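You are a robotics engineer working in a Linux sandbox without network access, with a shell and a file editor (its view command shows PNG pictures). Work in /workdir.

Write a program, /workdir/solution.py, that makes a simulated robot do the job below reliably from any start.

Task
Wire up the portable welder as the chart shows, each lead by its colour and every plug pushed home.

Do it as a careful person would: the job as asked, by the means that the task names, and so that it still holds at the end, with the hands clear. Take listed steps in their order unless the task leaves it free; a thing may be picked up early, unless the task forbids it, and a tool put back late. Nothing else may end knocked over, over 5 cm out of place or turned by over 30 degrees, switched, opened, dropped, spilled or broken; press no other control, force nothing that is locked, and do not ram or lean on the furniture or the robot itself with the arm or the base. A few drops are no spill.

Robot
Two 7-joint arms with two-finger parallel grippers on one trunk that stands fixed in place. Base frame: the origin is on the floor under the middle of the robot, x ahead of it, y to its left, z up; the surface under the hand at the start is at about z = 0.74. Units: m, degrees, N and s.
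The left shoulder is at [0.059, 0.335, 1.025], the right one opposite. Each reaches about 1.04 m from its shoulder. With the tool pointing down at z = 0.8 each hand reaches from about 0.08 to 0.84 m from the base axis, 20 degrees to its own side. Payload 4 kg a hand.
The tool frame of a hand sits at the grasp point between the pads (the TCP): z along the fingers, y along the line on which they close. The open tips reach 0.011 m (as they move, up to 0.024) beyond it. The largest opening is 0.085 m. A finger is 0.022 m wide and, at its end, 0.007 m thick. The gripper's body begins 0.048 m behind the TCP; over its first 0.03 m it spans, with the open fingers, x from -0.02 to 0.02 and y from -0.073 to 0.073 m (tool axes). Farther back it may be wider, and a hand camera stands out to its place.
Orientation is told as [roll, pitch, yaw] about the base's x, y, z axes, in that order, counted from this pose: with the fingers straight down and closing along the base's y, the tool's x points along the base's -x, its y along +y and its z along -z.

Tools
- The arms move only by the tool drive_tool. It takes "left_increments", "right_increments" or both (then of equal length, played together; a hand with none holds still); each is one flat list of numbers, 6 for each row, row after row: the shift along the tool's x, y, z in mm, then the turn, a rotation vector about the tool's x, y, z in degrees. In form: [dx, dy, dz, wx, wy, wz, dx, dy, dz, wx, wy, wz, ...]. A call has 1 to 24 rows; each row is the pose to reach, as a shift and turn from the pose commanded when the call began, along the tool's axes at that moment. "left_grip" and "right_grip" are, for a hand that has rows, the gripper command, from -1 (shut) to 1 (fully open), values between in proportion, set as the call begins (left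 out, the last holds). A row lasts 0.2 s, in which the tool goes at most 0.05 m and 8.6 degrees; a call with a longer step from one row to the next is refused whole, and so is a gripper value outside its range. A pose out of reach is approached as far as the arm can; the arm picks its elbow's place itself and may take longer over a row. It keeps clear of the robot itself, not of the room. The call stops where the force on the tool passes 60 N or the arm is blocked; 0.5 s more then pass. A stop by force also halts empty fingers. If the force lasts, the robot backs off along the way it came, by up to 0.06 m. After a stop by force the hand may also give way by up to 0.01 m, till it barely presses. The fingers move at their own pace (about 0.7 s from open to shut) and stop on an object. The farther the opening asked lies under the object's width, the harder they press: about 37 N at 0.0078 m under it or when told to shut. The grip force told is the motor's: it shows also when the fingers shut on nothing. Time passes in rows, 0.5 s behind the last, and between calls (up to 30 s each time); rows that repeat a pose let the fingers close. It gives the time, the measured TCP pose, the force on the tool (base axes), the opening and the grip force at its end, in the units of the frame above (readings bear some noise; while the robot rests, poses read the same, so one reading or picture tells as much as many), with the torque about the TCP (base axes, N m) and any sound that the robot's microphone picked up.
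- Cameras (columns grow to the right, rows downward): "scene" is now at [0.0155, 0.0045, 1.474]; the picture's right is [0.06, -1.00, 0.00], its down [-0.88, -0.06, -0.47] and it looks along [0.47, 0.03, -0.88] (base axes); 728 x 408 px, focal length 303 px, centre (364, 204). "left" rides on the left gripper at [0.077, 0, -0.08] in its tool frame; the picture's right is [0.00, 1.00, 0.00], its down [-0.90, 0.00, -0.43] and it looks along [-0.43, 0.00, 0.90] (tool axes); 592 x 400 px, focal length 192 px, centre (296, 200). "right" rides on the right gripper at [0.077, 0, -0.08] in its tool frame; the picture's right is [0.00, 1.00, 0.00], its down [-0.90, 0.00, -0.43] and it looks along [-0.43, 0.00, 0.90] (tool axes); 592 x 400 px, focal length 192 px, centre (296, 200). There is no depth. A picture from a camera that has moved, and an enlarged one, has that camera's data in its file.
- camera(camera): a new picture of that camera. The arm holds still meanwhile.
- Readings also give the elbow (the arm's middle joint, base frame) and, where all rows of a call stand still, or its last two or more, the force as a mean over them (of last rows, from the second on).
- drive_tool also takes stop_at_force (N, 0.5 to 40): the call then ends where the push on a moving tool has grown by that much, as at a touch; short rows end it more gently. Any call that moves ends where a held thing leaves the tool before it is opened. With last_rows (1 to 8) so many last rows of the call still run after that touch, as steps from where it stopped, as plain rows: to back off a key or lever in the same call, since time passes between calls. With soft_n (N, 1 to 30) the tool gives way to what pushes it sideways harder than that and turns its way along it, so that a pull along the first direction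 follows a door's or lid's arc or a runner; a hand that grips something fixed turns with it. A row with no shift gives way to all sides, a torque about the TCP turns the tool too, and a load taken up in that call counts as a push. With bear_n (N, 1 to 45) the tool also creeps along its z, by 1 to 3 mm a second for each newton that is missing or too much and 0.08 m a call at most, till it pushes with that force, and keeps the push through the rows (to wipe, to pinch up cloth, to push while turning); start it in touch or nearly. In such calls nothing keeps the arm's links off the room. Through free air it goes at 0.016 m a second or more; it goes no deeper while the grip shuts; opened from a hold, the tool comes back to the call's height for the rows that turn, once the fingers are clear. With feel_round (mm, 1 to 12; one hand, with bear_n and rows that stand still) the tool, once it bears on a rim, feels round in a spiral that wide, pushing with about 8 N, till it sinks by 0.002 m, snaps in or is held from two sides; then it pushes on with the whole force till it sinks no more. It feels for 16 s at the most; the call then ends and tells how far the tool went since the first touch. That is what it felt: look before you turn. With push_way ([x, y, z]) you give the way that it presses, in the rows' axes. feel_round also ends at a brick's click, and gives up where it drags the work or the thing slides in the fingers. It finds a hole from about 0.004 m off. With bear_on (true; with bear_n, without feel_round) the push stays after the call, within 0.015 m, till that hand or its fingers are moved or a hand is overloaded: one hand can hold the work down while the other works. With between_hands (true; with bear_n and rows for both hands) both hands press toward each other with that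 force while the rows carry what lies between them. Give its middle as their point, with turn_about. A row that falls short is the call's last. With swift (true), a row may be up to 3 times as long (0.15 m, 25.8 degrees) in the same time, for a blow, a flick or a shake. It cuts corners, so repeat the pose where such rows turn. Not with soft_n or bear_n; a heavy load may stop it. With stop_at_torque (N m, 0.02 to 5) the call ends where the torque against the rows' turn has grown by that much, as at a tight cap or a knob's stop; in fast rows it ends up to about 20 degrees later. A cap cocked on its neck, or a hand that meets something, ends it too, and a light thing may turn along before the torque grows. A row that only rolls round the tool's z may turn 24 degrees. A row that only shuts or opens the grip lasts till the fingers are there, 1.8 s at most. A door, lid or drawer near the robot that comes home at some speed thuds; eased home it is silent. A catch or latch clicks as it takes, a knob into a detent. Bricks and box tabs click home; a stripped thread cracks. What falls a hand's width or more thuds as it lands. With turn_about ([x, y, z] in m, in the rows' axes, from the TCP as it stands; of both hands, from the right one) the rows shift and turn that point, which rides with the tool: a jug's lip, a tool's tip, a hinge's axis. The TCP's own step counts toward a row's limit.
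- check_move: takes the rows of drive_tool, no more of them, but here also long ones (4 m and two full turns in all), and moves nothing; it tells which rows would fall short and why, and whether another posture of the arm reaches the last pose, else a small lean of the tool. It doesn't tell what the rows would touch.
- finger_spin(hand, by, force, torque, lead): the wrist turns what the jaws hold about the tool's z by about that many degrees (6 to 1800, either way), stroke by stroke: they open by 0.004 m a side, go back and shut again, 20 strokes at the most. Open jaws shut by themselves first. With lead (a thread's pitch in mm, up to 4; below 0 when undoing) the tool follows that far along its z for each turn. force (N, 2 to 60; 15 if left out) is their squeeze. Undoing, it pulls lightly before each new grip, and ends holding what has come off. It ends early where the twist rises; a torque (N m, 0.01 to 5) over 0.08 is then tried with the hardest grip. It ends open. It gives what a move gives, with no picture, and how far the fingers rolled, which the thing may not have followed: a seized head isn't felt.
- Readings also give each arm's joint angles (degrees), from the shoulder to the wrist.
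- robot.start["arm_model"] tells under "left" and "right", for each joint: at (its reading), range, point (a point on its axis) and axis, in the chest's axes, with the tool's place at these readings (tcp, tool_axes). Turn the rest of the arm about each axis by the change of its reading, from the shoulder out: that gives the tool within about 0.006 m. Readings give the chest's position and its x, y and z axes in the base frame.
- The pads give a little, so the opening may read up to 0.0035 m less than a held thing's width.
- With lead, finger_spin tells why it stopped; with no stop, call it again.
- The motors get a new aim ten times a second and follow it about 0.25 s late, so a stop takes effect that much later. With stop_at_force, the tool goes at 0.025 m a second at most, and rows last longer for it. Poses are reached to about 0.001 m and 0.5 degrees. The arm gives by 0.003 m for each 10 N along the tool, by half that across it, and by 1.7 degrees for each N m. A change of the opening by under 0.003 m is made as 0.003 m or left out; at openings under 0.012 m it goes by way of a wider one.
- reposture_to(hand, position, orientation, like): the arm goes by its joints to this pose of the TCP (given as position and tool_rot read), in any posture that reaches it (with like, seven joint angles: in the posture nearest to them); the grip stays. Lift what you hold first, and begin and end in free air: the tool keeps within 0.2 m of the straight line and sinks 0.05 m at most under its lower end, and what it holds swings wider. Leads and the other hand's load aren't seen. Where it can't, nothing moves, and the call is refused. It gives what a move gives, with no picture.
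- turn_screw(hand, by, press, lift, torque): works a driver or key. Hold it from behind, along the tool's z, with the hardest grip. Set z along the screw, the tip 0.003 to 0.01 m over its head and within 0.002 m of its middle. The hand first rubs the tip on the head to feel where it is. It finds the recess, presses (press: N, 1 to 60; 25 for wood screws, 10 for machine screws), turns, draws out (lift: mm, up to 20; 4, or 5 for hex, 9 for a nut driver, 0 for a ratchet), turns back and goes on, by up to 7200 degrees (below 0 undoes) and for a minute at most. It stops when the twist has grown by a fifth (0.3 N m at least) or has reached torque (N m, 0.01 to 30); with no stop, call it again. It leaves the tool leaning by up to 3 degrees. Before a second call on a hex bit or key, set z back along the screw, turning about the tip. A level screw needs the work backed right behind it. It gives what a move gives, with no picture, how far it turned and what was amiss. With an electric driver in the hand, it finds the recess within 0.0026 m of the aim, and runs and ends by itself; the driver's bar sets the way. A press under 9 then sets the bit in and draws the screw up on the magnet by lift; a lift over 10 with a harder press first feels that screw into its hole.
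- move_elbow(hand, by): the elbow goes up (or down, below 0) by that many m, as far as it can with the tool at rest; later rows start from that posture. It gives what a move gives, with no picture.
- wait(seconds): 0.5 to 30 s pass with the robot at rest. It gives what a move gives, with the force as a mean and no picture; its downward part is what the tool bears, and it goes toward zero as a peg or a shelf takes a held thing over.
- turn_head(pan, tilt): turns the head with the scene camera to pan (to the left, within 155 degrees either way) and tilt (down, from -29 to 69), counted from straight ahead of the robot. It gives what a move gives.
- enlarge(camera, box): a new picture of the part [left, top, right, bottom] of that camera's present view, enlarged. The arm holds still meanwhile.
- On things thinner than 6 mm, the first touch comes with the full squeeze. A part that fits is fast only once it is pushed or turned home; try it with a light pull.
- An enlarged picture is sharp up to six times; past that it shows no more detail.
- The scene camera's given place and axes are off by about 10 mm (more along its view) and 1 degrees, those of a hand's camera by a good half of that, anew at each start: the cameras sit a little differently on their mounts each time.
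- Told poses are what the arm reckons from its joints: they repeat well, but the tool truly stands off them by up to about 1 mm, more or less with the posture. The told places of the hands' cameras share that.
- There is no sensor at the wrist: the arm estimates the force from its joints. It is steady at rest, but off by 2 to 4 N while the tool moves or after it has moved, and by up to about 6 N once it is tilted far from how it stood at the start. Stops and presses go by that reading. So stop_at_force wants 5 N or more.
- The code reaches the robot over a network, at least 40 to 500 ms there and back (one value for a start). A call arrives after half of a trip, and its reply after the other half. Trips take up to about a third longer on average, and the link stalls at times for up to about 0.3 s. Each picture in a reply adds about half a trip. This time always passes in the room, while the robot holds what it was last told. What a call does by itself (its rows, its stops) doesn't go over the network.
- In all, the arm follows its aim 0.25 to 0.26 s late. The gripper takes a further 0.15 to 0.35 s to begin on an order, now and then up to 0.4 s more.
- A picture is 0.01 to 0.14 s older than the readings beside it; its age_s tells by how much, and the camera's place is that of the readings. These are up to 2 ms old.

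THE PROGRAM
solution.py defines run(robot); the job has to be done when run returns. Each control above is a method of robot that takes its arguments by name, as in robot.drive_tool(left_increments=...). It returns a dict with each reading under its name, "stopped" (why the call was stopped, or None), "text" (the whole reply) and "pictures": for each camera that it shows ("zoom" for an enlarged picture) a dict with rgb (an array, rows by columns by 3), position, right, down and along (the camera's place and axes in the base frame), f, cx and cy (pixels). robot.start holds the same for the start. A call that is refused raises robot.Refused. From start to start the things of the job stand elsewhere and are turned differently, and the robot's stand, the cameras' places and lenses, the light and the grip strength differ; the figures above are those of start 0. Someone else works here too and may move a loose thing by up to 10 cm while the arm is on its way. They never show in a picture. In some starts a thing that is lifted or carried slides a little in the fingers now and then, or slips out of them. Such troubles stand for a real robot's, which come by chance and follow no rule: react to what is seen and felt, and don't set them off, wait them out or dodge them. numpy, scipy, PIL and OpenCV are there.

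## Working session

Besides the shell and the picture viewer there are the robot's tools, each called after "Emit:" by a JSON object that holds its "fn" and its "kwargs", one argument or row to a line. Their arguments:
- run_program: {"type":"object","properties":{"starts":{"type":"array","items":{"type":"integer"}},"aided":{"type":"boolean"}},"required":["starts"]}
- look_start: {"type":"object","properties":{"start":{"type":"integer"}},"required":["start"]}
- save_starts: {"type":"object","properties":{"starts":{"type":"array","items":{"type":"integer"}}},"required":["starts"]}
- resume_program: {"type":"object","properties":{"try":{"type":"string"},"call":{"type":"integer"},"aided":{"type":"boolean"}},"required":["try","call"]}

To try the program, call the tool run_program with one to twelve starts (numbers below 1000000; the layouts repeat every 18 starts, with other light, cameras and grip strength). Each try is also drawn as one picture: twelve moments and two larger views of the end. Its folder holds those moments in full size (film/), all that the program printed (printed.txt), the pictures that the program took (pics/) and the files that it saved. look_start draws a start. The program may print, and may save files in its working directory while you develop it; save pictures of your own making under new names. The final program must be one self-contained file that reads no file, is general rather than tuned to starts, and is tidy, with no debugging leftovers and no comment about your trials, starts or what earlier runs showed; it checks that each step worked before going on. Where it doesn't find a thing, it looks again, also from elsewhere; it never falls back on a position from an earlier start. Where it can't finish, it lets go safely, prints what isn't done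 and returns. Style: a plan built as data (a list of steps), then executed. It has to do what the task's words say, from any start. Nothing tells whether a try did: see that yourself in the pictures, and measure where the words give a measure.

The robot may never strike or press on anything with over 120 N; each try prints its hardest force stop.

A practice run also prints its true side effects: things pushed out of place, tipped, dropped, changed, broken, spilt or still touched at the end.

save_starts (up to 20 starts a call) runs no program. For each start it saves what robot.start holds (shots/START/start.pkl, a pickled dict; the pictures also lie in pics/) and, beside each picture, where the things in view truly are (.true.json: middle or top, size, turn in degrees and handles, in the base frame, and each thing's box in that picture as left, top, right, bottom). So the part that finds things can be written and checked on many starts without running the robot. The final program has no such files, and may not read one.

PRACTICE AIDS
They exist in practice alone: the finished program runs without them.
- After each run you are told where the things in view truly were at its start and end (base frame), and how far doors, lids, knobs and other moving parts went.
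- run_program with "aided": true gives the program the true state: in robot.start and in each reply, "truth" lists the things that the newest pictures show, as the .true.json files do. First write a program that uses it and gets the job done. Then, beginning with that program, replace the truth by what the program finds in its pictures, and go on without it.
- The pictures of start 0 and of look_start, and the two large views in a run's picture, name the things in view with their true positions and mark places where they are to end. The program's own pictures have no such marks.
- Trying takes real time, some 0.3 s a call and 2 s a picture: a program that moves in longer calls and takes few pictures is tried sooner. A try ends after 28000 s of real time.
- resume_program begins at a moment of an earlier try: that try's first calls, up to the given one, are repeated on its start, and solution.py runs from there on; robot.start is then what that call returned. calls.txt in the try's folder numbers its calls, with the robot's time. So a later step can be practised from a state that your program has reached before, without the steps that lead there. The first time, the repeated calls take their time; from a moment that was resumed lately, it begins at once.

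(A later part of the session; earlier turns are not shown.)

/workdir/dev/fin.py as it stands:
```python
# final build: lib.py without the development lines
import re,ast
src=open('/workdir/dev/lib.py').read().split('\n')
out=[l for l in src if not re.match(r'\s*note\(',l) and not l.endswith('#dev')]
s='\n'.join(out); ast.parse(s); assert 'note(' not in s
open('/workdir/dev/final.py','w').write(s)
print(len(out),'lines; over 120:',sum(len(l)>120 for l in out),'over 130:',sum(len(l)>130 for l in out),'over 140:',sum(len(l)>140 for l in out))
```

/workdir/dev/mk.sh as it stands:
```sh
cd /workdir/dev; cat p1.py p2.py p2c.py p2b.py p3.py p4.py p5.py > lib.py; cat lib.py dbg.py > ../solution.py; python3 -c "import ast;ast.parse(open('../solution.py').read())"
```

```bash
cd /workdir/dev; sed -i 's/\btrial\b/shifts/g' p1.py; grep -n "shifts" p1.py | cut -c1-130; sh mk.sh; python3 fin.py; cp final.py ../solution.py; cp final.py final_v1.py; md5sum ../solution.py; tail -42 ../solution.py
```

```text
342:        (shifts, places), seen = split(x), np.zeros_like(pixels)
344:            seen[numbers] = view.project(places[index[numbers]], shifts[cameras.index(view.camera)])
345:        return np.concatenate([((seen - pixels) * sizes).ravel() / 0.0003, (shifts / MOUNT_SPREAD).ravel(),
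1922 lines; over 120: 0 over 130: 0 over 140: 0
f546b2f90b734ed6579ccd0fae56556c  ../solution.py
    def left_undone(self):
        if not self.chart:
            return ["no lead is connected"]
        filled = self.bench.filled
        return [f"the {colour} plug {'may not be home' if socket in filled else 'is not'} in the {socket[0]}'s socket"
                for colour in self.chart for socket in self.sockets_of(colour)
                if socket not in filled or socket in self.bench.doubtful]


# ---------------------------------------------------------------- the plan

PREPARATION = [("clear_the_view",), ("measure_bench",), ("read_chart",), ("survey",)]


def wiring_plan(job):
    order = job.lead_order()
    return ([("connect", colour) for colour in order]
            + [("make_fast", socket) for colour in order for socket in job.sockets_of(colour)])


def perform(job, step, tries=1):
    """Carry out one step: the name of a method of the job, and its arguments. Tells whether it worked."""
    for _ in range(tries):
        try:
            getattr(job, step[0])(*step[1:])
            return True
        except Trouble as trouble:
            print(f"{step[0]}: {trouble}")
    return False


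def run(robot):
    job = Job(robot)
    if all(perform(job, step, tries=3) for step in PREPARATION):
        plan = wiring_plan(job)
        for _ in range(2):
            if job.left_undone():
                for step in plan:
                    perform(job, step)
    for arm in job.arms:
        perform(job, ("park", arm))
    print("Not done: " + "; ".join(job.left_undone()) if job.left_undone() else "Done: all plugs are home.")
```

Emit:
{"fn": "run_program", "kwargs": {
  "starts": [306,307,308,309,310,311,312,313,314,315,316,317]
}}

```text
start 306: the program ran to its end; ended at 677 s after 341 calls; force stops 0; side effects: none; picture: runs/072_start306/film.png
truly, at the start (base frame, m): yellow lead middle [0.295, 0.31, 0.744]; yellow plug middle [0.285, 0.186, 0.747], turned 66.0 degrees; yellow plug middle [0.326, 0.19, 0.747], turned -172.0 degrees; blue lead middle [0.445, -0.263, 0.743]; blue plug middle [0.398, -0.157, 0.747], turned -146.0 degrees; blue plug middle [0.433, -0.137, 0.747], turned -142.0 degrees; red lead middle [0.293, 0.185, 0.743]; red plug middle [0.307, 0.05, 0.747], turned -77.0 degrees; red plug middle [0.346, 0.061, 0.747], turned -2.0 degrees; green lead middle [0.308, -0.245, 0.743]; green plug middle [0.278, -0.114, 0.747], turned -10.0 degrees; green plug middle [0.318, -0.111, 0.747], turned -5.0 degrees; stylus stand middle [0.527, -0.141, 0.797], turned -83.0 degrees; earth block middle [0.516, -0.248, 0.76], turned -86.0 degrees; portable welder middle [0.486, 0.014, 0.776], turned -93.0 degrees; wiring chart middle [0.741, -0.066, 0.873], turned -91.0 degrees
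truly, at the end (base frame, m): yellow lead middle [0.451, 0.175, 0.822]; yellow plug middle [0.465, 0.037, 0.827], turned -110.0 degrees; yellow plug middle [0.424, 0.273, 0.805], turned 11.0 degrees; blue lead middle [0.442, 0.058, 0.816]; blue plug middle [0.441, 0.164, 0.782], turned -171.0 degrees; blue plug middle [0.468, 0.078, 0.826], turned 159.0 degrees; red lead middle [0.512, -0.102, 0.916]; red plug middle [0.497, -0.145, 0.784], turned -34.0 degrees; red plug middle [0.461, -0.048, 0.816], turned 38.0 degrees; green lead middle [0.469, -0.151, 0.809]; green plug middle [0.463, -0.006, 0.816], turned -161.0 degrees; green plug middle [0.486, -0.25, 0.784], turned 172.0 degrees; purple cloth middle [0.409, 0.519, 0.753], its own corners [[0.283, 0.609, 0.746], [0.282, 0.423, 0.748], [0.554, 0.449, 0.746], [0.547, 0.606, 0.746]], 64% lying open; pink mailer left inner wall middle [0.36, -0.498, 0.741], turned to 0.0 degrees (shut 90.0, open 0.0); wooden tray middle [0.41, 0.515, 0.749], turned -90.0 degrees; pink mailer left wall top middle [0.36, -0.53, 0.741], turned to 0.0 degrees (shut 90.0, open 0.0)
truly, parts that move: pink mailer left inner wall turns from 90 (shut) to 0 (open) degrees: 0 at the start, 0 to 0 on the way, 0 at the end; pink mailer left wall top turns from 90 (shut) to 0 (open) degrees: 0 at the start, 0 to 0 on the way, 0 at the end; pink mailer left outer wall turns from 90 (shut) to 0 (open) degrees: -0 at the start, -0 to -0 on the way, -0 at the end; pink mailer left back ear turns from 90 (shut) to 0 (open) degrees: 0 at the start, 0 to 0 on the way, 0 at the end; pink mailer left front ear turns from 90 (shut) to 0 (open) degrees: -0 at the start, -0 to -0 on the way, -0 at the end
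Done: all plugs are home.

start 307: the program ran to its end; ended at 937 s after 412 calls; force stops 0; side effects: none; picture: runs/072_start307/film.png
truly, at the start (base frame, m): yellow lead middle [0.339, 0.277, 0.743]; yellow plug middle [0.344, 0.153, 0.747], turned -158.0 degrees; yellow plug middle [0.383, 0.161, 0.747], turned -156.0 degrees; blue lead middle [0.46, -0.207, 0.743]; blue plug middle [0.435, -0.085, 0.747], turned -65.0 degrees; blue plug middle [0.475, -0.084, 0.747], turned -139.0 degrees; red lead middle [0.442, 0.293, 0.743]; red plug middle [0.468, 0.161, 0.747], turned -150.0 degrees; red plug middle [0.506, 0.174, 0.747], turned 7.0 degrees; green lead middle [0.41, -0.106, 0.743]; green plug middle [0.428, 0.008, 0.747], turned 1.0 degrees; green plug middle [0.467, 0.013, 0.747], turned -7.0 degrees; lens stand middle [0.602, 0.18, 0.795], turned -83.0 degrees; portable welder middle [0.577, 0.019, 0.776], turned -85.0 degrees; battery pack middle [0.61, 0.283, 0.765], turned -80.0 degrees; stylus stand middle [0.597, -0.143, 0.797], turned -93.0 degrees
truly, at the end (base frame, m): yellow lead middle [0.618, 0.141, 0.855]; yellow plug middle [0.582, 0.278, 0.805], turned -59.0 degrees; yellow plug middle [0.553, 0.037, 0.826], turned -29.0 degrees; blue lead middle [0.538, 0.07, 0.844]; blue plug middle [0.571, 0.175, 0.782], turned -135.0 degrees; blue plug middle [0.549, 0.079, 0.826], turned 107.0 degrees; red lead middle [0.553, -0.026, 0.853]; red plug middle [0.567, -0.141, 0.784], turned -37.0 degrees; red plug middle [0.561, -0.046, 0.816], turned 15.0 degrees; green lead middle [0.607, -0.132, 0.831]; green plug middle [0.556, -0.254, 0.784], turned 159.0 degrees; green plug middle [0.557, -0.004, 0.816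], turned -153.0 degrees; pink mailer left front ear middle [0.379, -0.571, 0.741], turned to -0.0 degrees (shut 90.0, open 0.0); pink mailer left inner wall middle [0.46, -0.498, 0.741], turned to 0.0 degrees (shut 90.0, open 0.0); pink mailer left wall top middle [0.46, -0.53, 0.741], turned to 0.0 degrees (shut 90.0, open 0.0); pink mailer left outer wall middle [0.46, -0.562, 0.741], turned to -0.0 degrees (shut 90.0, open 0.0)
truly, parts that move: pink mailer left inner wall turns from 90 (shut) to 0 (open) degrees: 0 at the start, 0 to 0 on the way, 0 at the end; pink mailer left front ear turns from 90 (shut) to 0 (open) degrees: -0 at the start, -0 to -0 on the way, -0 at the end; pink mailer left wall top turns from 90 (shut) to 0 (open) degrees: 0 at the start, 0 to 0 on the way, 0 at the end; pink mailer left outer wall turns from 90 (shut) to 0 (open) degrees: -0 at the start, -0 to -0 on the way, -0 at the end
green lead: the fingers have no room round the plug
Done: all plugs are home.

start 308: the program ran to its end; ended at 773 s after 393 calls; force stops 0; side effects: none; picture: runs/072_start308/film.png
truly, at the start (base frame, m): yellow lead middle [0.251, 0.217, 0.743]; yellow plug middle [0.258, 0.093, 0.747], turned -157.0 degrees; yellow plug middle [0.297, 0.101, 0.747], turned -155.0 degrees; blue lead middle [0.37, -0.162, 0.743]; blue plug middle [0.348, -0.041, 0.747], turned -172.0 degrees; blue plug middle [0.388, -0.038, 0.747], turned -164.0 degrees; red lead middle [0.355, 0.211, 0.743]; red plug middle [0.335, 0.078, 0.747], turned -170.0 degrees; red plug middle [0.375, 0.078, 0.747], turned -13.0 degrees; green lead middle [0.277, -0.223, 0.743]; green plug middle [0.257, -0.09, 0.747], turned -14.0 degrees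; green plug middle [0.297, -0.09, 0.747], turned -9.0 degrees; lens stand middle [0.508, 0.186, 0.795], turned -87.0 degrees; battery pack middle [0.456, 0.289, 0.765], turned -85.0 degrees; portable welder middle [0.474, 0.02, 0.776], turned -90.0 degrees; wiring chart middle [0.711, 0.072, 0.873], turned -86.0 degrees
truly, at the end (base frame, m): yellow lead middle [0.498, 0.163, 0.834]; yellow plug middle [0.426, 0.286, 0.804], turned -33.0 degrees; yellow plug middle [0.452, 0.041, 0.826], turned -21.0 degrees; blue lead middle [0.535, 0.11, 0.859]; blue plug middle [0.452, 0.083, 0.826], turned 152.0 degrees; blue plug middle [0.477, 0.184, 0.782], turned -136.0 degrees; red lead middle [0.405, -0.038, 0.847]; red plug middle [0.427, -0.146, 0.784], turned -38.0 degrees; red plug middle [0.452, -0.043, 0.816], turned 34.0 degrees; green lead middle [0.501, -0.116, 0.818]; green plug middle [0.468, -0.242, 0.784], turned -167.0 degrees; green plug middle [0.452, -0.001, 0.816], turned -141.0 degrees; purple cloth middle [0.409, 0.519, 0.753], its own corners [[0.283, 0.609, 0.746], [0.282, 0.423, 0.748], [0.553, 0.45, 0.746], [0.546, 0.606, 0.746]], 64% lying open; pink mailer left inner wall middle [0.36, -0.498, 0.741], turned to 0.0 degrees (shut 90.0, open 0.0); pink mailer left wall top middle [0.36, -0.53, 0.741], turned to 0.0 degrees (shut 90.0, open 0.0); wooden tray middle [0.41, 0.515, 0.749], turned -90.0 degrees
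truly, parts that move: pink mailer left inner wall turns from 90 (shut) to 0 (open) degrees: 0 at the start, 0 to 0 on the way, 0 at the end; pink mailer left wall top turns from 90 (shut) to 0 (open) degrees: 0 at the start, 0 to 0 on the way, 0 at the end; pink mailer left outer wall turns from 90 (shut) to 0 (open) degrees: -0 at the start, -0 to -0 on the way, -0 at the end; pink mailer left front ear turns from 90 (shut) to 0 (open) degrees: -0 at the start, -0 to -0 on the way, -0 at the end
Done: all plugs are home.

start 309: the program ran to its end; ended at 837 s after 369 calls; force stops 0; side effects: none; picture: runs/072_start309/film.png
truly, at the start (base frame, m): yellow lead middle [0.387, 0.176, 0.743]; yellow plug middle [0.385, 0.052, 0.747], turned -161.0 degrees; yellow plug middle [0.424, 0.057, 0.747], turned -159.0 degrees; blue lead middle [0.45, -0.218, 0.743]; blue plug middle [0.437, -0.094, 0.747], turned -177.0 degrees; blue plug middle [0.477, -0.096, 0.747], turned -139.0 degrees; red lead middle [0.465, 0.112, 0.743]; red plug middle [0.445, -0.021, 0.747], turned -172.0 degrees; red plug middle [0.485, -0.021, 0.747], turned -10.0 degrees; green lead middle [0.3, -0.24, 0.73]; green plug middle [0.342, -0.114, 0.747], turned 150.0 degrees; green plug middle [0.377, -0.134, 0.747], turned 149.0 degrees; lens stand middle [0.581, 0.08, 0.795], turned -90.0 degrees; earth block middle [0.58, -0.347, 0.76], turned -89.0 degrees; battery pack middle [0.59, 0.17, 0.765], turned -92.0 degrees; stylus stand middle [0.627, -0.248, 0.797], turned -96.0 degrees
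truly, at the end (base frame, m): yellow lead middle [0.568, 0.08, 0.825]; yellow plug middle [0.582, -0.064, 0.826], turned -41.0 degrees; yellow plug middle [0.56, 0.171, 0.804], turned -12.0 degrees; blue lead middle [0.578, -0.035, 0.85]; blue plug middle [0.55, 0.08, 0.782], turned -146.0 degrees; blue plug middle [0.573, -0.023, 0.826], turned -155.0 degrees; red lead middle [0.623, -0.213, 0.918]; red plug middle [0.597, -0.245, 0.784], turned -29.0 degrees; red plug middle [0.6, -0.147, 0.816], turned 15.0 degrees; green lead middle [0.616, -0.228, 0.854]; green plug middle [0.592, -0.105, 0.816], turned -105.0 degrees; green plug middle [0.55, -0.347, 0.784], turned 39.0 degrees; pink mailer left inner wall middle [0.46, -0.598, 0.741], turned to 0.0 degrees (shut 90.0, open 0.0); purple cloth middle [0.509, 0.419, 0.753], its own corners [[0.383, 0.509, 0.746], [0.382, 0.323, 0.748], [0.653, 0.35, 0.746], [0.646, 0.506, 0.746]], 64% lying open; pink mailer left wall top middle [0.46, -0.63, 0.741], turned to 0.0 degrees (shut 90.0, open 0.0); wooden tray middle [0.51, 0.415, 0.749], turned -90.0 degrees
truly, parts that move: pink mailer left inner wall turns from 90 (shut) to 0 (open) degrees: 0 at the start, 0 to 0 on the way, 0 at the end; pink mailer left wall top turns from 90 (shut) to 0 (open) degrees: 0 at the start, 0 to 0 on the way, 0 at the end; pink mailer left front ear turns from 90 (shut) to 0 (open) degrees: -0 at the start, -0 to -0 on the way, -0 at the end; pink mailer left outer wall turns from 90 (shut) to 0 (open) degrees: -0 at the start, -0 to -0 on the way, -0 at the end
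Done: all plugs are home.

start 310: the program ran to its end; ended at 769 s after 380 calls; force stops 0; side effects: none; picture: runs/072_start310/film.png
truly, at the start (base frame, m): yellow lead middle [0.299, 0.17, 0.743]; yellow plug middle [0.24, 0.06, 0.747], turned 174.0 degrees; yellow plug middle [0.278, 0.047, 0.747], turned -177.0 degrees; blue lead middle [0.329, -0.148, 0.743]; blue plug middle [0.344, -0.024, 0.747], turned 174.0 degrees; blue plug middle [0.382, -0.036, 0.747], turned -30.0 degrees; red lead middle [0.347, 0.259, 0.744]; red plug middle [0.322, 0.127, 0.747], turned 176.0 degrees; red plug middle [0.361, 0.125, 0.747], turned 178.0 degrees; green lead middle [0.302, -0.214, 0.744]; green plug middle [0.244, -0.092, 0.747], turned -161.0 degrees; green plug middle [0.293, -0.079, 0.747], turned 177.0 degrees; lens stand middle [0.481, 0.18, 0.795], turned -90.0 degrees; battery pack middle [0.525, 0.273, 0.765], turned -88.0 degrees; portable welder middle [0.498, 0.019, 0.776], turned -99.0 degrees; stylus stand middle [0.533, -0.144, 0.797], turned -98.0 degrees
truly, at the end (base frame, m): yellow lead middle [0.506, 0.165, 0.833]; yellow plug middle [0.495, 0.272, 0.804], turned -42.0 degrees; yellow plug middle [0.48, 0.044, 0.826], turned -18.0 degrees; blue lead middle [0.459, 0.067, 0.827]; blue plug middle [0.45, 0.179, 0.782], turned -138.0 degrees; blue plug middle [0.486, 0.085, 0.826], turned 170.0 degrees; red lead middle [0.545, -0.079, 0.89]; red plug middle [0.504, -0.14, 0.784], turned -51.0 degrees; red plug middle [0.466, -0.039, 0.816], turned 34.0 degrees; green lead middle [0.547, -0.116, 0.877]; green plug middle [0.507, -0.243, 0.784], turned -169.0 degrees; green plug middle [0.473, 0.002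, 0.816], turned -144.0 degrees; purple cloth middle [0.409, 0.519, 0.753], its own corners [[0.283, 0.609, 0.746], [0.282, 0.423, 0.748], [0.554, 0.449, 0.746], [0.547, 0.606, 0.746]], 64% lying open; pink mailer left inner wall middle [0.36, -0.498, 0.741], turned to 0.0 degrees (shut 90.0, open 0.0); wooden tray middle [0.41, 0.515, 0.749], turned -90.0 degrees; pink mailer left wall top middle [0.36, -0.53, 0.741], turned to 0.0 degrees (shut 90.0, open 0.0)
truly, parts that move: pink mailer left inner wall turns from 90 (shut) to 0 (open) degrees: 0 at the start, 0 to 0 on the way, 0 at the end; pink mailer left wall top turns from 90 (shut) to 0 (open) degrees: 0 at the start, 0 to 0 on the way, 0 at the end; pink mailer left outer wall turns from 90 (shut) to 0 (open) degrees: -0 at the start, -0 to -0 on the way, -0 at the end; pink mailer left back ear turns from 90 (shut) to 0 (open) degrees: 0 at the start, 0 to 0 on the way, 0 at the end
red lead: the left hand did not get where it was sent: stopped in row 17 (left hand): the force on the tool changed by as much as was asked; the commanded pose now lies on the row's line, as far along as the tool got
Done: all plugs are home.

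start 311: the program ran to its end; ended at 754 s after 344 calls; force stops 0; side effects: none; picture: runs/072_start311/film.png
truly, at the start (base frame, m): yellow lead middle [0.3, 0.186, 0.743]; yellow plug middle [0.254, 0.077, 0.747], turned 159.0 degrees; yellow plug middle [0.29, 0.06, 0.747], turned 163.0 degrees; blue lead middle [0.347, -0.174, 0.743]; blue plug middle [0.346, -0.049, 0.747], turned 179.0 degrees; blue plug middle [0.386, -0.056, 0.747], turned -175.0 degrees; red lead middle [0.356, 0.258, 0.743]; red plug middle [0.335, 0.125, 0.747], turned -170.0 degrees; red plug middle [0.375, 0.125, 0.747], turned -13.0 degrees; green lead middle [0.285, -0.2, 0.743]; green plug middle [0.259, -0.068, 0.747], turned -6.0 degrees; green plug middle [0.299, -0.066, 0.747], turned -18.0 degrees; stylus stand middle [0.489, -0.14, 0.797], turned -91.0 degrees; earth block middle [0.494, -0.243, 0.76], turned -92.0 degrees; lens stand middle [0.503, 0.17, 0.795], turned -89.0 degrees; battery pack middle [0.504, 0.281, 0.765], turned -87.0 degrees
truly, at the end (base frame, m): yellow lead middle [0.516, 0.168, 0.83]; yellow plug middle [0.474, 0.278, 0.804], turned -25.0 degrees; yellow plug middle [0.489, 0.039, 0.826], turned -20.0 degrees; blue lead middle [0.462, 0.06, 0.828]; blue plug middle [0.472, 0.169, 0.782], turned -146.0 degrees; blue plug middle [0.49, 0.081, 0.826], turned 156.0 degrees; red lead middle [0.466, -0.029, 0.825]; red plug middle [0.459, -0.14, 0.784], turned -34.0 degrees; red plug middle [0.488, -0.045, 0.816], turned 27.0 degrees; green lead middle [0.508, -0.141, 0.832]; green plug middle [0.464, -0.242, 0.784], turned -163.0 degrees; green plug middle [0.489, -0.003, 0.816], turned -146.0 degrees; purple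 cloth middle [0.409, 0.519, 0.753], its own corners [[0.283, 0.609, 0.746], [0.282, 0.423, 0.748], [0.554, 0.449, 0.746], [0.547, 0.606, 0.746]], 64% lying open; pink mailer left inner wall middle [0.36, -0.498, 0.741], turned to 0.0 degrees (shut 90.0, open 0.0); pink mailer left wall top middle [0.36, -0.53, 0.741], turned to 0.0 degrees (shut 90.0, open 0.0); wooden tray middle [0.41, 0.515, 0.749], turned -90.0 degrees
truly, parts that move: pink mailer left inner wall turns from 90 (shut) to 0 (open) degrees: 0 at the start, 0 to 0 on the way, 0 at the end; pink mailer left wall top turns from 90 (shut) to 0 (open) degrees: 0 at the start, 0 to 0 on the way, 0 at the end; pink mailer left outer wall turns from 90 (shut) to 0 (open) degrees: -0 at the start, -0 to -0 on the way, -0 at the end; pink mailer left front ear turns from 90 (shut) to 0 (open) degrees: -0 at the start, -0 to -0 on the way, -0 at the end
Done: all plugs are home.

start 312: the program ran to its end; ended at 771 s after 384 calls; force stops 0; side effects: none; picture: runs/072_start312/film.png
truly, at the start (base frame, m): yellow lead middle [0.239, 0.259, 0.743]; yellow plug middle [0.272, 0.139, 0.747], turned 18.0 degrees; yellow plug middle [0.308, 0.155, 0.747], turned 15.0 degrees; blue lead middle [0.366, -0.145, 0.743]; blue plug middle [0.345, -0.023, 0.747], turned -173.0 degrees; blue plug middle [0.385, -0.022, 0.747], turned -136.0 degrees; red lead middle [0.382, 0.19, 0.743]; red plug middle [0.325, 0.068, 0.747], turned 173.0 degrees; red plug middle [0.363, 0.056, 0.747], turned -29.0 degrees; green lead middle [0.278, -0.21, 0.743]; green plug middle [0.268, -0.076, 0.747], turned -18.0 degrees; green plug middle [0.308, -0.079, 0.747], turned -14.0 degrees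; lens stand middle [0.491, 0.174, 0.795], turned -82.0 degrees; battery pack middle [0.498, 0.281, 0.765], turned -92.0 degrees; wiring chart middle [0.697, 0.073, 0.873], turned -85.0 degrees; stylus stand middle [0.476, -0.132, 0.797], turned -88.0 degrees
truly, at the end (base frame, m): yellow lead middle [0.49, 0.159, 0.838]; yellow plug middle [0.456, 0.037, 0.826], turned -25.0 degrees; yellow plug middle [0.468, 0.282, 0.804], turned 93.0 degrees; blue lead middle [0.528, 0.103, 0.857]; blue plug middle [0.453, 0.079, 0.826], turned 160.0 degrees; blue plug middle [0.46, 0.17, 0.782], turned -138.0 degrees; red lead middle [0.431, -0.026, 0.84]; red plug middle [0.446, -0.133, 0.784], turned -30.0 degrees; red plug middle [0.463, -0.047, 0.816], turned 41.0 degrees; green lead middle [0.492, -0.143, 0.831]; green plug middle [0.452, -0.236, 0.784], turned -173.0 degrees; green plug middle [0.46, -0.005, 0.816], turned -137.0 degrees; purple cloth middle [0.409, 0.519, 0.753], its own corners [[0.283, 0.609, 0.746], [0.282, 0.423, 0.748], [0.553, 0.45, 0.746], [0.546, 0.606, 0.746]], 64% lying open; pink mailer left inner wall middle [0.36, -0.498, 0.741], turned to 0.0 degrees (shut 90.0, open 0.0); wooden tray middle [0.41, 0.515, 0.749], turned -90.0 degrees; pink mailer left wall top middle [0.36, -0.53, 0.741], turned to 0.0 degrees (shut 90.0, open 0.0)
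truly, parts that move: pink mailer left inner wall turns from 90 (shut) to 0 (open) degrees: 0 at the start, 0 to 0 on the way, 0 at the end; pink mailer left wall top turns from 90 (shut) to 0 (open) degrees: 0 at the start, 0 to 0 on the way, 0 at the end; pink mailer left outer wall turns from 90 (shut) to 0 (open) degrees: -0 at the start, -0 to -0 on the way, -0 at the end; pink mailer left front ear turns from 90 (shut) to 0 (open) degrees: -0 at the start, -0 to -0 on the way, -0 at the end; pink mailer left back ear turns from 90 (shut) to 0 (open) degrees: 0 at the start, 0 to 0 on the way, 0 at the end
Done: all plugs are home.

start 313: the program ran to its end; ended at 739 s after 391 calls; force stops 0; side effects: none; picture: runs/072_start313/film.png
truly, at the start (base frame, m): yellow lead middle [0.337, 0.304, 0.743]; yellow plug middle [0.282, 0.192, 0.747], turned -25.0 degrees; yellow plug middle [0.32, 0.181, 0.747], turned 169.0 degrees; blue lead middle [0.347, -0.137, 0.743]; blue plug middle [0.344, -0.011, 0.747], turned -176.0 degrees; blue plug middle [0.383, -0.019, 0.747], turned -159.0 degrees; red lead middle [0.338, 0.203, 0.745]; red plug middle [0.343, 0.072, 0.747], turned -160.0 degrees; red plug middle [0.382, 0.077, 0.747], turned 6.0 degrees; green lead middle [0.318, -0.21, 0.744]; green plug middle [0.248, -0.096, 0.747], turned -153.0 degrees; green plug middle [0.274, -0.084, 0.747], turned -164.0 degrees; battery pack middle [0.524, 0.28, 0.765], turned -95.0 degrees; lens stand middle [0.457, 0.175, 0.795], turned -87.0 degrees; stylus stand middle [0.471, -0.132, 0.797], turned -98.0 degrees; portable welder middle [0.477, 0.021, 0.776], turned -92.0 degrees
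truly, at the end (base frame, m): yellow lead middle [0.525, 0.164, 0.894]; yellow plug middle [0.496, 0.287, 0.805], turned -32.0 degrees; yellow plug middle [0.455, 0.043, 0.826], turned -32.0 degrees; blue lead middle [0.516, 0.129, 0.85]; blue plug middle [0.457, 0.085, 0.826], turned 171.0 degrees; blue plug middle [0.426, 0.173, 0.782], turned -132.0 degrees; red lead middle [0.439, -0.017, 0.846]; red plug middle [0.442, -0.128, 0.784], turned -28.0 degrees; red plug middle [0.453, -0.041, 0.816], turned 43.0 degrees; green lead middle [0.502, -0.132, 0.831]; green plug middle [0.5, -0.239, 0.784], turned -161.0 degrees; green plug middle [0.454, 0.001, 0.816], turned -130.0 degrees; purple cloth middle [0.409, 0.519, 0.753], its own corners [[0.283, 0.609, 0.746], [0.282, 0.423, 0.748], [0.554, 0.449, 0.746], [0.547, 0.606, 0.746]], 64% lying open; pink mailer left inner wall middle [0.36, -0.498, 0.741], turned to 0.0 degrees (shut 90.0, open 0.0); pink mailer left wall top middle [0.36, -0.53, 0.741], turned to 0.0 degrees (shut 90.0, open 0.0); wooden tray middle [0.41, 0.515, 0.749], turned -90.0 degrees
truly, parts that move: pink mailer left inner wall turns from 90 (shut) to 0 (open) degrees: 0 at the start, 0 to 0 on the way, 0 at the end; pink mailer left wall top turns from 90 (shut) to 0 (open) degrees: 0 at the start, 0 to 0 on the way, 0 at the end; pink mailer left outer wall turns from 90 (shut) to 0 (open) degrees: -0 at the start, -0 to -0 on the way, -0 at the end; pink mailer left back ear turns from 90 (shut) to 0 (open) degrees: 0 at the start, 0 to 0 on the way, 0 at the end
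Done: all plugs are home.

start 314: the program ran to its end; ended at 827 s after 353 calls; force stops 0; side effects: none; picture: runs/072_start314/film.png
truly, at the start (base frame, m): yellow lead middle [0.334, 0.228, 0.743]; yellow plug middle [0.363, 0.107, 0.747], turned 21.0 degrees; yellow plug middle [0.4, 0.123, 0.747], turned 20.0 degrees; blue lead middle [0.436, -0.24, 0.743]; blue plug middle [0.445, -0.116, 0.747], turned 173.0 degrees; blue plug middle [0.484, -0.125, 0.747], turned -150.0 degrees; red lead middle [0.477, 0.246, 0.743]; red plug middle [0.46, 0.113, 0.747], turned -169.0 degrees; red plug middle [0.5, 0.113, 0.747], turned -12.0 degrees; green lead middle [0.347, -0.18, 0.743]; green plug middle [0.359, -0.046, 0.747], turned -28.0 degrees; green plug middle [0.398, -0.056, 0.747], turned -23.0 degrees; stylus stand middle [0.58, -0.14, 0.797], turned -90.0 degrees; earth block middle [0.593, -0.253, 0.76], turned -95.0 degrees; battery pack middle [0.574, 0.271, 0.765], turned -86.0 degrees; lens stand middle [0.581, 0.18, 0.795], turned -90.0 degrees
truly, at the end (base frame, m): yellow lead middle [0.605, 0.153, 0.834]; yellow plug middle [0.544, 0.269, 0.804], turned -76.0 degrees; yellow plug middle [0.579, 0.034, 0.826], turned 12.0 degrees; blue lead middle [0.56, 0.062, 0.83]; blue plug middle [0.55, 0.18, 0.782], turned -171.0 degrees; blue plug middle [0.569, 0.075, 0.826], turned -153.0 degrees; red lead middle [0.558, -0.029, 0.832]; red plug middle [0.55, -0.14, 0.784], turned -34.0 degrees; red plug middle [0.597, -0.048, 0.816], turned 34.0 degrees; green lead middle [0.604, -0.152, 0.833]; green plug middle [0.563, -0.251, 0.784], turned -158.0 degrees; green plug middle [0.588, -0.007, 0.816], turned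 -160.0 degrees; pink mailer left front ear middle [0.378, -0.571, 0.741], turned to -0.0 degrees (shut 90.0, open 0.0); pink mailer left inner wall middle [0.46, -0.498, 0.741], turned to 0.0 degrees (shut 90.0, open 0.0); pink mailer left wall top middle [0.46, -0.53, 0.741], turned to 0.0 degrees (shut 90.0, open 0.0); pink mailer left outer wall middle [0.46, -0.562, 0.741], turned to -0.0 degrees (shut 90.0, open 0.0)
truly, parts that move: pink mailer left inner wall turns from 90 (shut) to 0 (open) degrees: 0 at the start, 0 to 0 on the way, 0 at the end; pink mailer left front ear turns from 90 (shut) to 0 (open) degrees: -0 at the start, -0 to -0 on the way, -0 at the end; pink mailer left wall top turns from 90 (shut) to 0 (open) degrees: 0 at the start, 0 to 0 on the way, 0 at the end; pink mailer left outer wall turns from 90 (shut) to 0 (open) degrees: -0 at the start, -0 to -0 on the way, -0 at the end
Done: all plugs are home.

start 315: the program ran to its end; ended at 799 s after 381 calls; force stops 0; side effects: none; picture: runs/072_start315/film.png
truly, at the start (base frame, m): yellow lead middle [0.238, 0.296, 0.743]; yellow plug middle [0.272, 0.177, 0.747], turned 21.0 degrees; yellow plug middle [0.308, 0.194, 0.747], turned 20.0 degrees; blue lead middle [0.348, -0.19, 0.744]; blue plug middle [0.345, -0.062, 0.747], turned 175.0 degrees; blue plug middle [0.388, -0.075, 0.747], turned 172.0 degrees; red lead middle [0.367, 0.252, 0.743]; red plug middle [0.344, 0.119, 0.747], turned -171.0 degrees; red plug middle [0.384, 0.119, 0.747], turned -14.0 degrees; green lead middle [0.386, -0.105, 0.743]; green plug middle [0.358, 0.023, 0.747], turned -172.0 degrees; green plug middle [0.397, 0.033, 0.747], turned -171.0 degrees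; stylus stand middle [0.472, -0.131, 0.797], turned -81.0 degrees; earth block middle [0.481, -0.244, 0.76], turned -97.0 degrees; battery pack middle [0.545, 0.286, 0.765], turned -90.0 degrees; lens stand middle [0.494, 0.184, 0.795], turned -85.0 degrees
truly, at the end (base frame, m): yellow lead middle [0.533, 0.165, 0.891]; yellow plug middle [0.476, 0.047, 0.826], turned -19.0 degrees; yellow plug middle [0.515, 0.285, 0.804], turned 77.0 degrees; blue lead middle [0.446, 0.073, 0.83]; blue plug middle [0.463, 0.181, 0.782], turned -137.0 degrees; blue plug middle [0.474, 0.089, 0.826], turned 163.0 degrees; red lead middle [0.454, -0.022, 0.826]; red plug middle [0.442, -0.135, 0.784], turned -34.0 degrees; red plug middle [0.48, -0.037, 0.816], turned 30.0 degrees; green lead middle [0.497, -0.122, 0.877]; green plug middle [0.478, 0.005, 0.816], turned -152.0 degrees; green plug middle [0.451, -0.24, 0.784], turned -135.0 degrees; purple cloth middle [0.409, 0.519, 0.753], its own corners [[0.283, 0.609, 0.746], [0.282, 0.423, 0.748], [0.554, 0.449, 0.746], [0.547, 0.606, 0.746]], 64% lying open; pink mailer left inner wall middle [0.36, -0.498, 0.741], turned to 0.0 degrees (shut 90.0, open 0.0); pink mailer left wall top middle [0.36, -0.53, 0.741], turned to 0.0 degrees (shut 90.0, open 0.0); wooden tray middle [0.41, 0.515, 0.749], turned -90.0 degrees
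truly, parts that move: pink mailer left inner wall turns from 90 (shut) to 0 (open) degrees: 0 at the start, 0 to 0 on the way, 0 at the end; pink mailer left wall top turns from 90 (shut) to 0 (open) degrees: 0 at the start, 0 to 0 on the way, 0 at the end; pink mailer left outer wall turns from 90 (shut) to 0 (open) degrees: -0 at the start, -0 to -0 on the way, -0 at the end; pink mailer left front ear turns from 90 (shut) to 0 (open) degrees: -0 at the start, -0 to -0 on the way, -0 at the end; pink mailer left back ear turns from 90 (shut) to 0 (open) degrees: 0 at the start, 0 to 0 on the way, 0 at the end
Done: all plugs are home.

start 316: the program ran to its end; ended at 706 s after 350 calls; force stops 0; side effects: none; picture: runs/072_start316/film.png
truly, at the start (base frame, m): yellow lead middle [0.229, 0.288, 0.744]; yellow plug middle [0.237, 0.168, 0.748], turned 158.0 degrees; yellow plug middle [0.276, 0.177, 0.747], turned -155.0 degrees; blue lead middle [0.381, -0.14, 0.743]; blue plug middle [0.34, -0.023, 0.747], turned -164.0 degrees; blue plug middle [0.38, -0.016, 0.747], turned -126.0 degrees; red lead middle [0.345, 0.258, 0.743]; red plug middle [0.349, 0.125, 0.747], turned -166.0 degrees; red plug middle [0.388, 0.128, 0.747], turned 5.0 degrees; green lead middle [0.296, -0.069, 0.743]; green plug middle [0.259, 0.06, 0.747], turned -6.0 degrees; green plug middle [0.298, 0.066, 0.747], turned -2.0 degrees; lens stand middle [0.477, 0.169, 0.795], turned -90.0 degrees; battery pack middle [0.478, 0.274, 0.765], turned -87.0 degrees; portable welder middle [0.505, 0.018, 0.776], turned -81.0 degrees; stylus stand middle [0.479, -0.144, 0.797], turned -98.0 degrees
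truly, at the end (base frame, m): yellow lead middle [0.454, 0.174, 0.82]; yellow plug middle [0.48, 0.036, 0.826], turned -71.0 degrees; yellow plug middle [0.447, 0.272, 0.805], turned -174.0 degrees; blue lead middle [0.446, 0.14, 0.912]; blue plug middle [0.446, 0.169, 0.782], turned -138.0 degrees; blue plug middle [0.473, 0.077, 0.826], turned 147.0 degrees; red lead middle [0.435, -0.037, 0.837]; red plug middle [0.449, -0.14, 0.784], turned -22.0 degrees; red plug middle [0.493, -0.048, 0.816], turned 19.0 degrees; green lead middle [0.52, -0.118, 0.821]; green plug middle [0.48, -0.242, 0.784], turned -137.0 degrees; green plug middle [0.486, -0.007, 0.816], turned -150.0 degrees; purple cloth middle [0.409, 0.519, 0.753], its own corners [[0.283, 0.609, 0.746], [0.282, 0.423, 0.748], [0.554, 0.449, 0.746], [0.547, 0.606, 0.746]], 64% lying open; pink mailer left inner wall middle [0.36, -0.498, 0.741], turned to 0.0 degrees (shut 90.0, open 0.0); pink mailer left wall top middle [0.36, -0.53, 0.741], turned to 0.0 degrees (shut 90.0, open 0.0); wooden tray middle [0.41, 0.515, 0.749], turned -90.0 degrees
truly, parts that move: pink mailer left inner wall turns from 90 (shut) to 0 (open) degrees: 0 at the start, 0 to 0 on the way, 0 at the end; pink mailer left wall top turns from 90 (shut) to 0 (open) degrees: 0 at the start, 0 to 0 on the way, 0 at the end; pink mailer left outer wall turns from 90 (shut) to 0 (open) degrees: -0 at the start, -0 to -0 on the way, -0 at the end; pink mailer left front ear turns from 90 (shut) to 0 (open) degrees: -0 at the start, -0 to -0 on the way, -0 at the end
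Done: all plugs are home.

start 317: the program ran to its end; ended at 861 s after 382 calls; force stops 0; side effects: none; picture: runs/072_start317/film.png
truly, at the start (base frame, m): yellow lead middle [0.249, 0.169, 0.743]; yellow plug middle [0.243, 0.045, 0.747], turned -164.0 degrees; yellow plug middle [0.281, 0.049, 0.747], turned -60.0 degrees; blue lead middle [0.407, -0.223, 0.743]; blue plug middle [0.344, -0.116, 0.747], turned -107.0 degrees; blue plug middle [0.381, -0.102, 0.747], turned -142.0 degrees; red lead middle [0.33, 0.225, 0.743]; red plug middle [0.341, 0.096, 0.747], turned -148.0 degrees; red plug middle [0.383, 0.096, 0.747], turned -41.0 degrees; green lead middle [0.309, -0.135, 0.743]; green plug middle [0.348, -0.022, 0.747], turned -13.0 degrees; green plug middle [0.388, -0.026, 0.747], turned -101.0 degrees; stylus stand middle [0.475, -0.144, 0.797], turned -88.0 degrees; earth block middle [0.534, -0.252, 0.76], turned -106.0 degrees; battery pack middle [0.468, 0.281, 0.765], turned -78.0 degrees; lens stand middle [0.478, 0.173, 0.795], turned -93.0 degrees
truly, at the end (base frame, m): yellow lead middle [0.499, 0.149, 0.828]; yellow plug middle [0.439, 0.275, 0.804], turned -24.0 degrees; yellow plug middle [0.467, 0.037, 0.826], turned -34.0 degrees; blue lead middle [0.436, 0.065, 0.826]; blue plug middle [0.447, 0.175, 0.782], turned -128.0 degrees; blue plug middle [0.464, 0.079, 0.826], turned 159.0 degrees; red lead middle [0.449, -0.033, 0.827]; red plug middle [0.445, -0.145, 0.784], turned -44.0 degrees; red plug middle [0.472, -0.047, 0.816], turned 30.0 degrees; green lead middle [0.481, -0.15, 0.816]; green plug middle [0.505, -0.244, 0.784], turned -152.0 degrees; green plug middle [0.47, -0.005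, 0.816], turned -156.0 degrees; purple cloth middle [0.409, 0.519, 0.753], its own corners [[0.283, 0.609, 0.746], [0.282, 0.423, 0.748], [0.553, 0.45, 0.746], [0.546, 0.606, 0.746]], 64% lying open; pink mailer left inner wall middle [0.36, -0.498, 0.741], turned to 0.0 degrees (shut 90.0, open 0.0); pink mailer left wall top middle [0.36, -0.53, 0.741], turned to 0.0 degrees (shut 90.0, open 0.0); wooden tray middle [0.41, 0.515, 0.749], turned -90.0 degrees
truly, parts that move: pink mailer left inner wall turns from 90 (shut) to 0 (open) degrees: 0 at the start, 0 to 0 on the way, 0 at the end; pink mailer left wall top turns from 90 (shut) to 0 (open) degrees: 0 at the start, 0 to 0 on the way, 0 at the end; pink mailer left outer wall turns from 90 (shut) to 0 (open) degrees: -0 at the start, -0 to -0 on the way, -0 at the end; pink mailer left front ear turns from 90 (shut) to 0 (open) degrees: -0 at the start, -0 to -0 on the way, -0 at the end
Done: all plugs are home.
```

View /workdir/runs/072_start310/film.png

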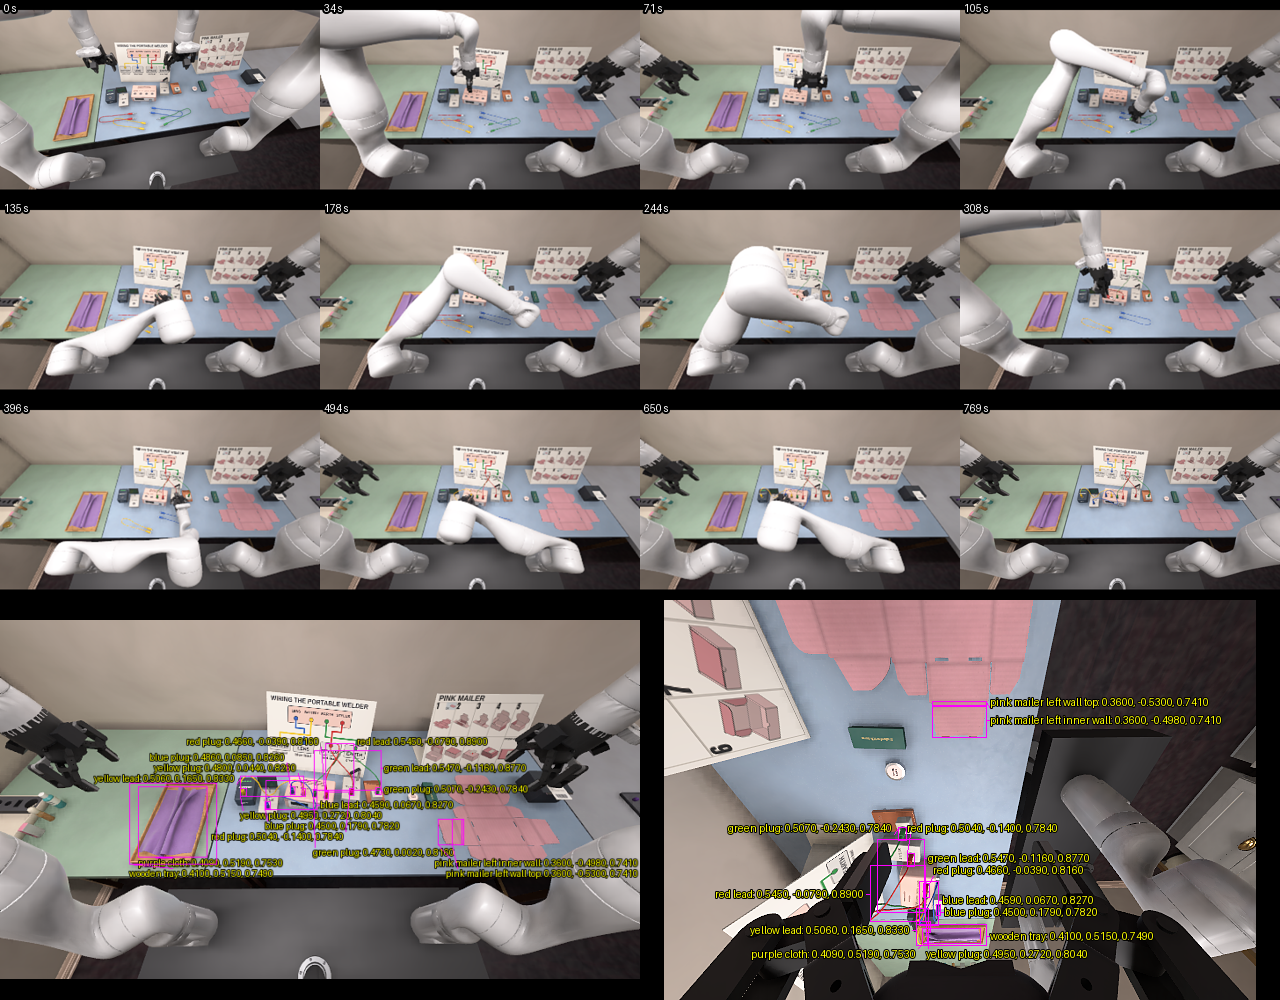

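```bash
cd /workdir/runs/072_start310; ls; ls pics | wc -l; grep -n -i "stop" calls.txt | head; sed -n 1,3p calls.txt
```

```text
calls.txt
film
film.png
pics
printed.txt
solution.py
202
1 2.0 s drive_tool
2 3.8 s drive_tool
3 15.9 s reposture_to
```

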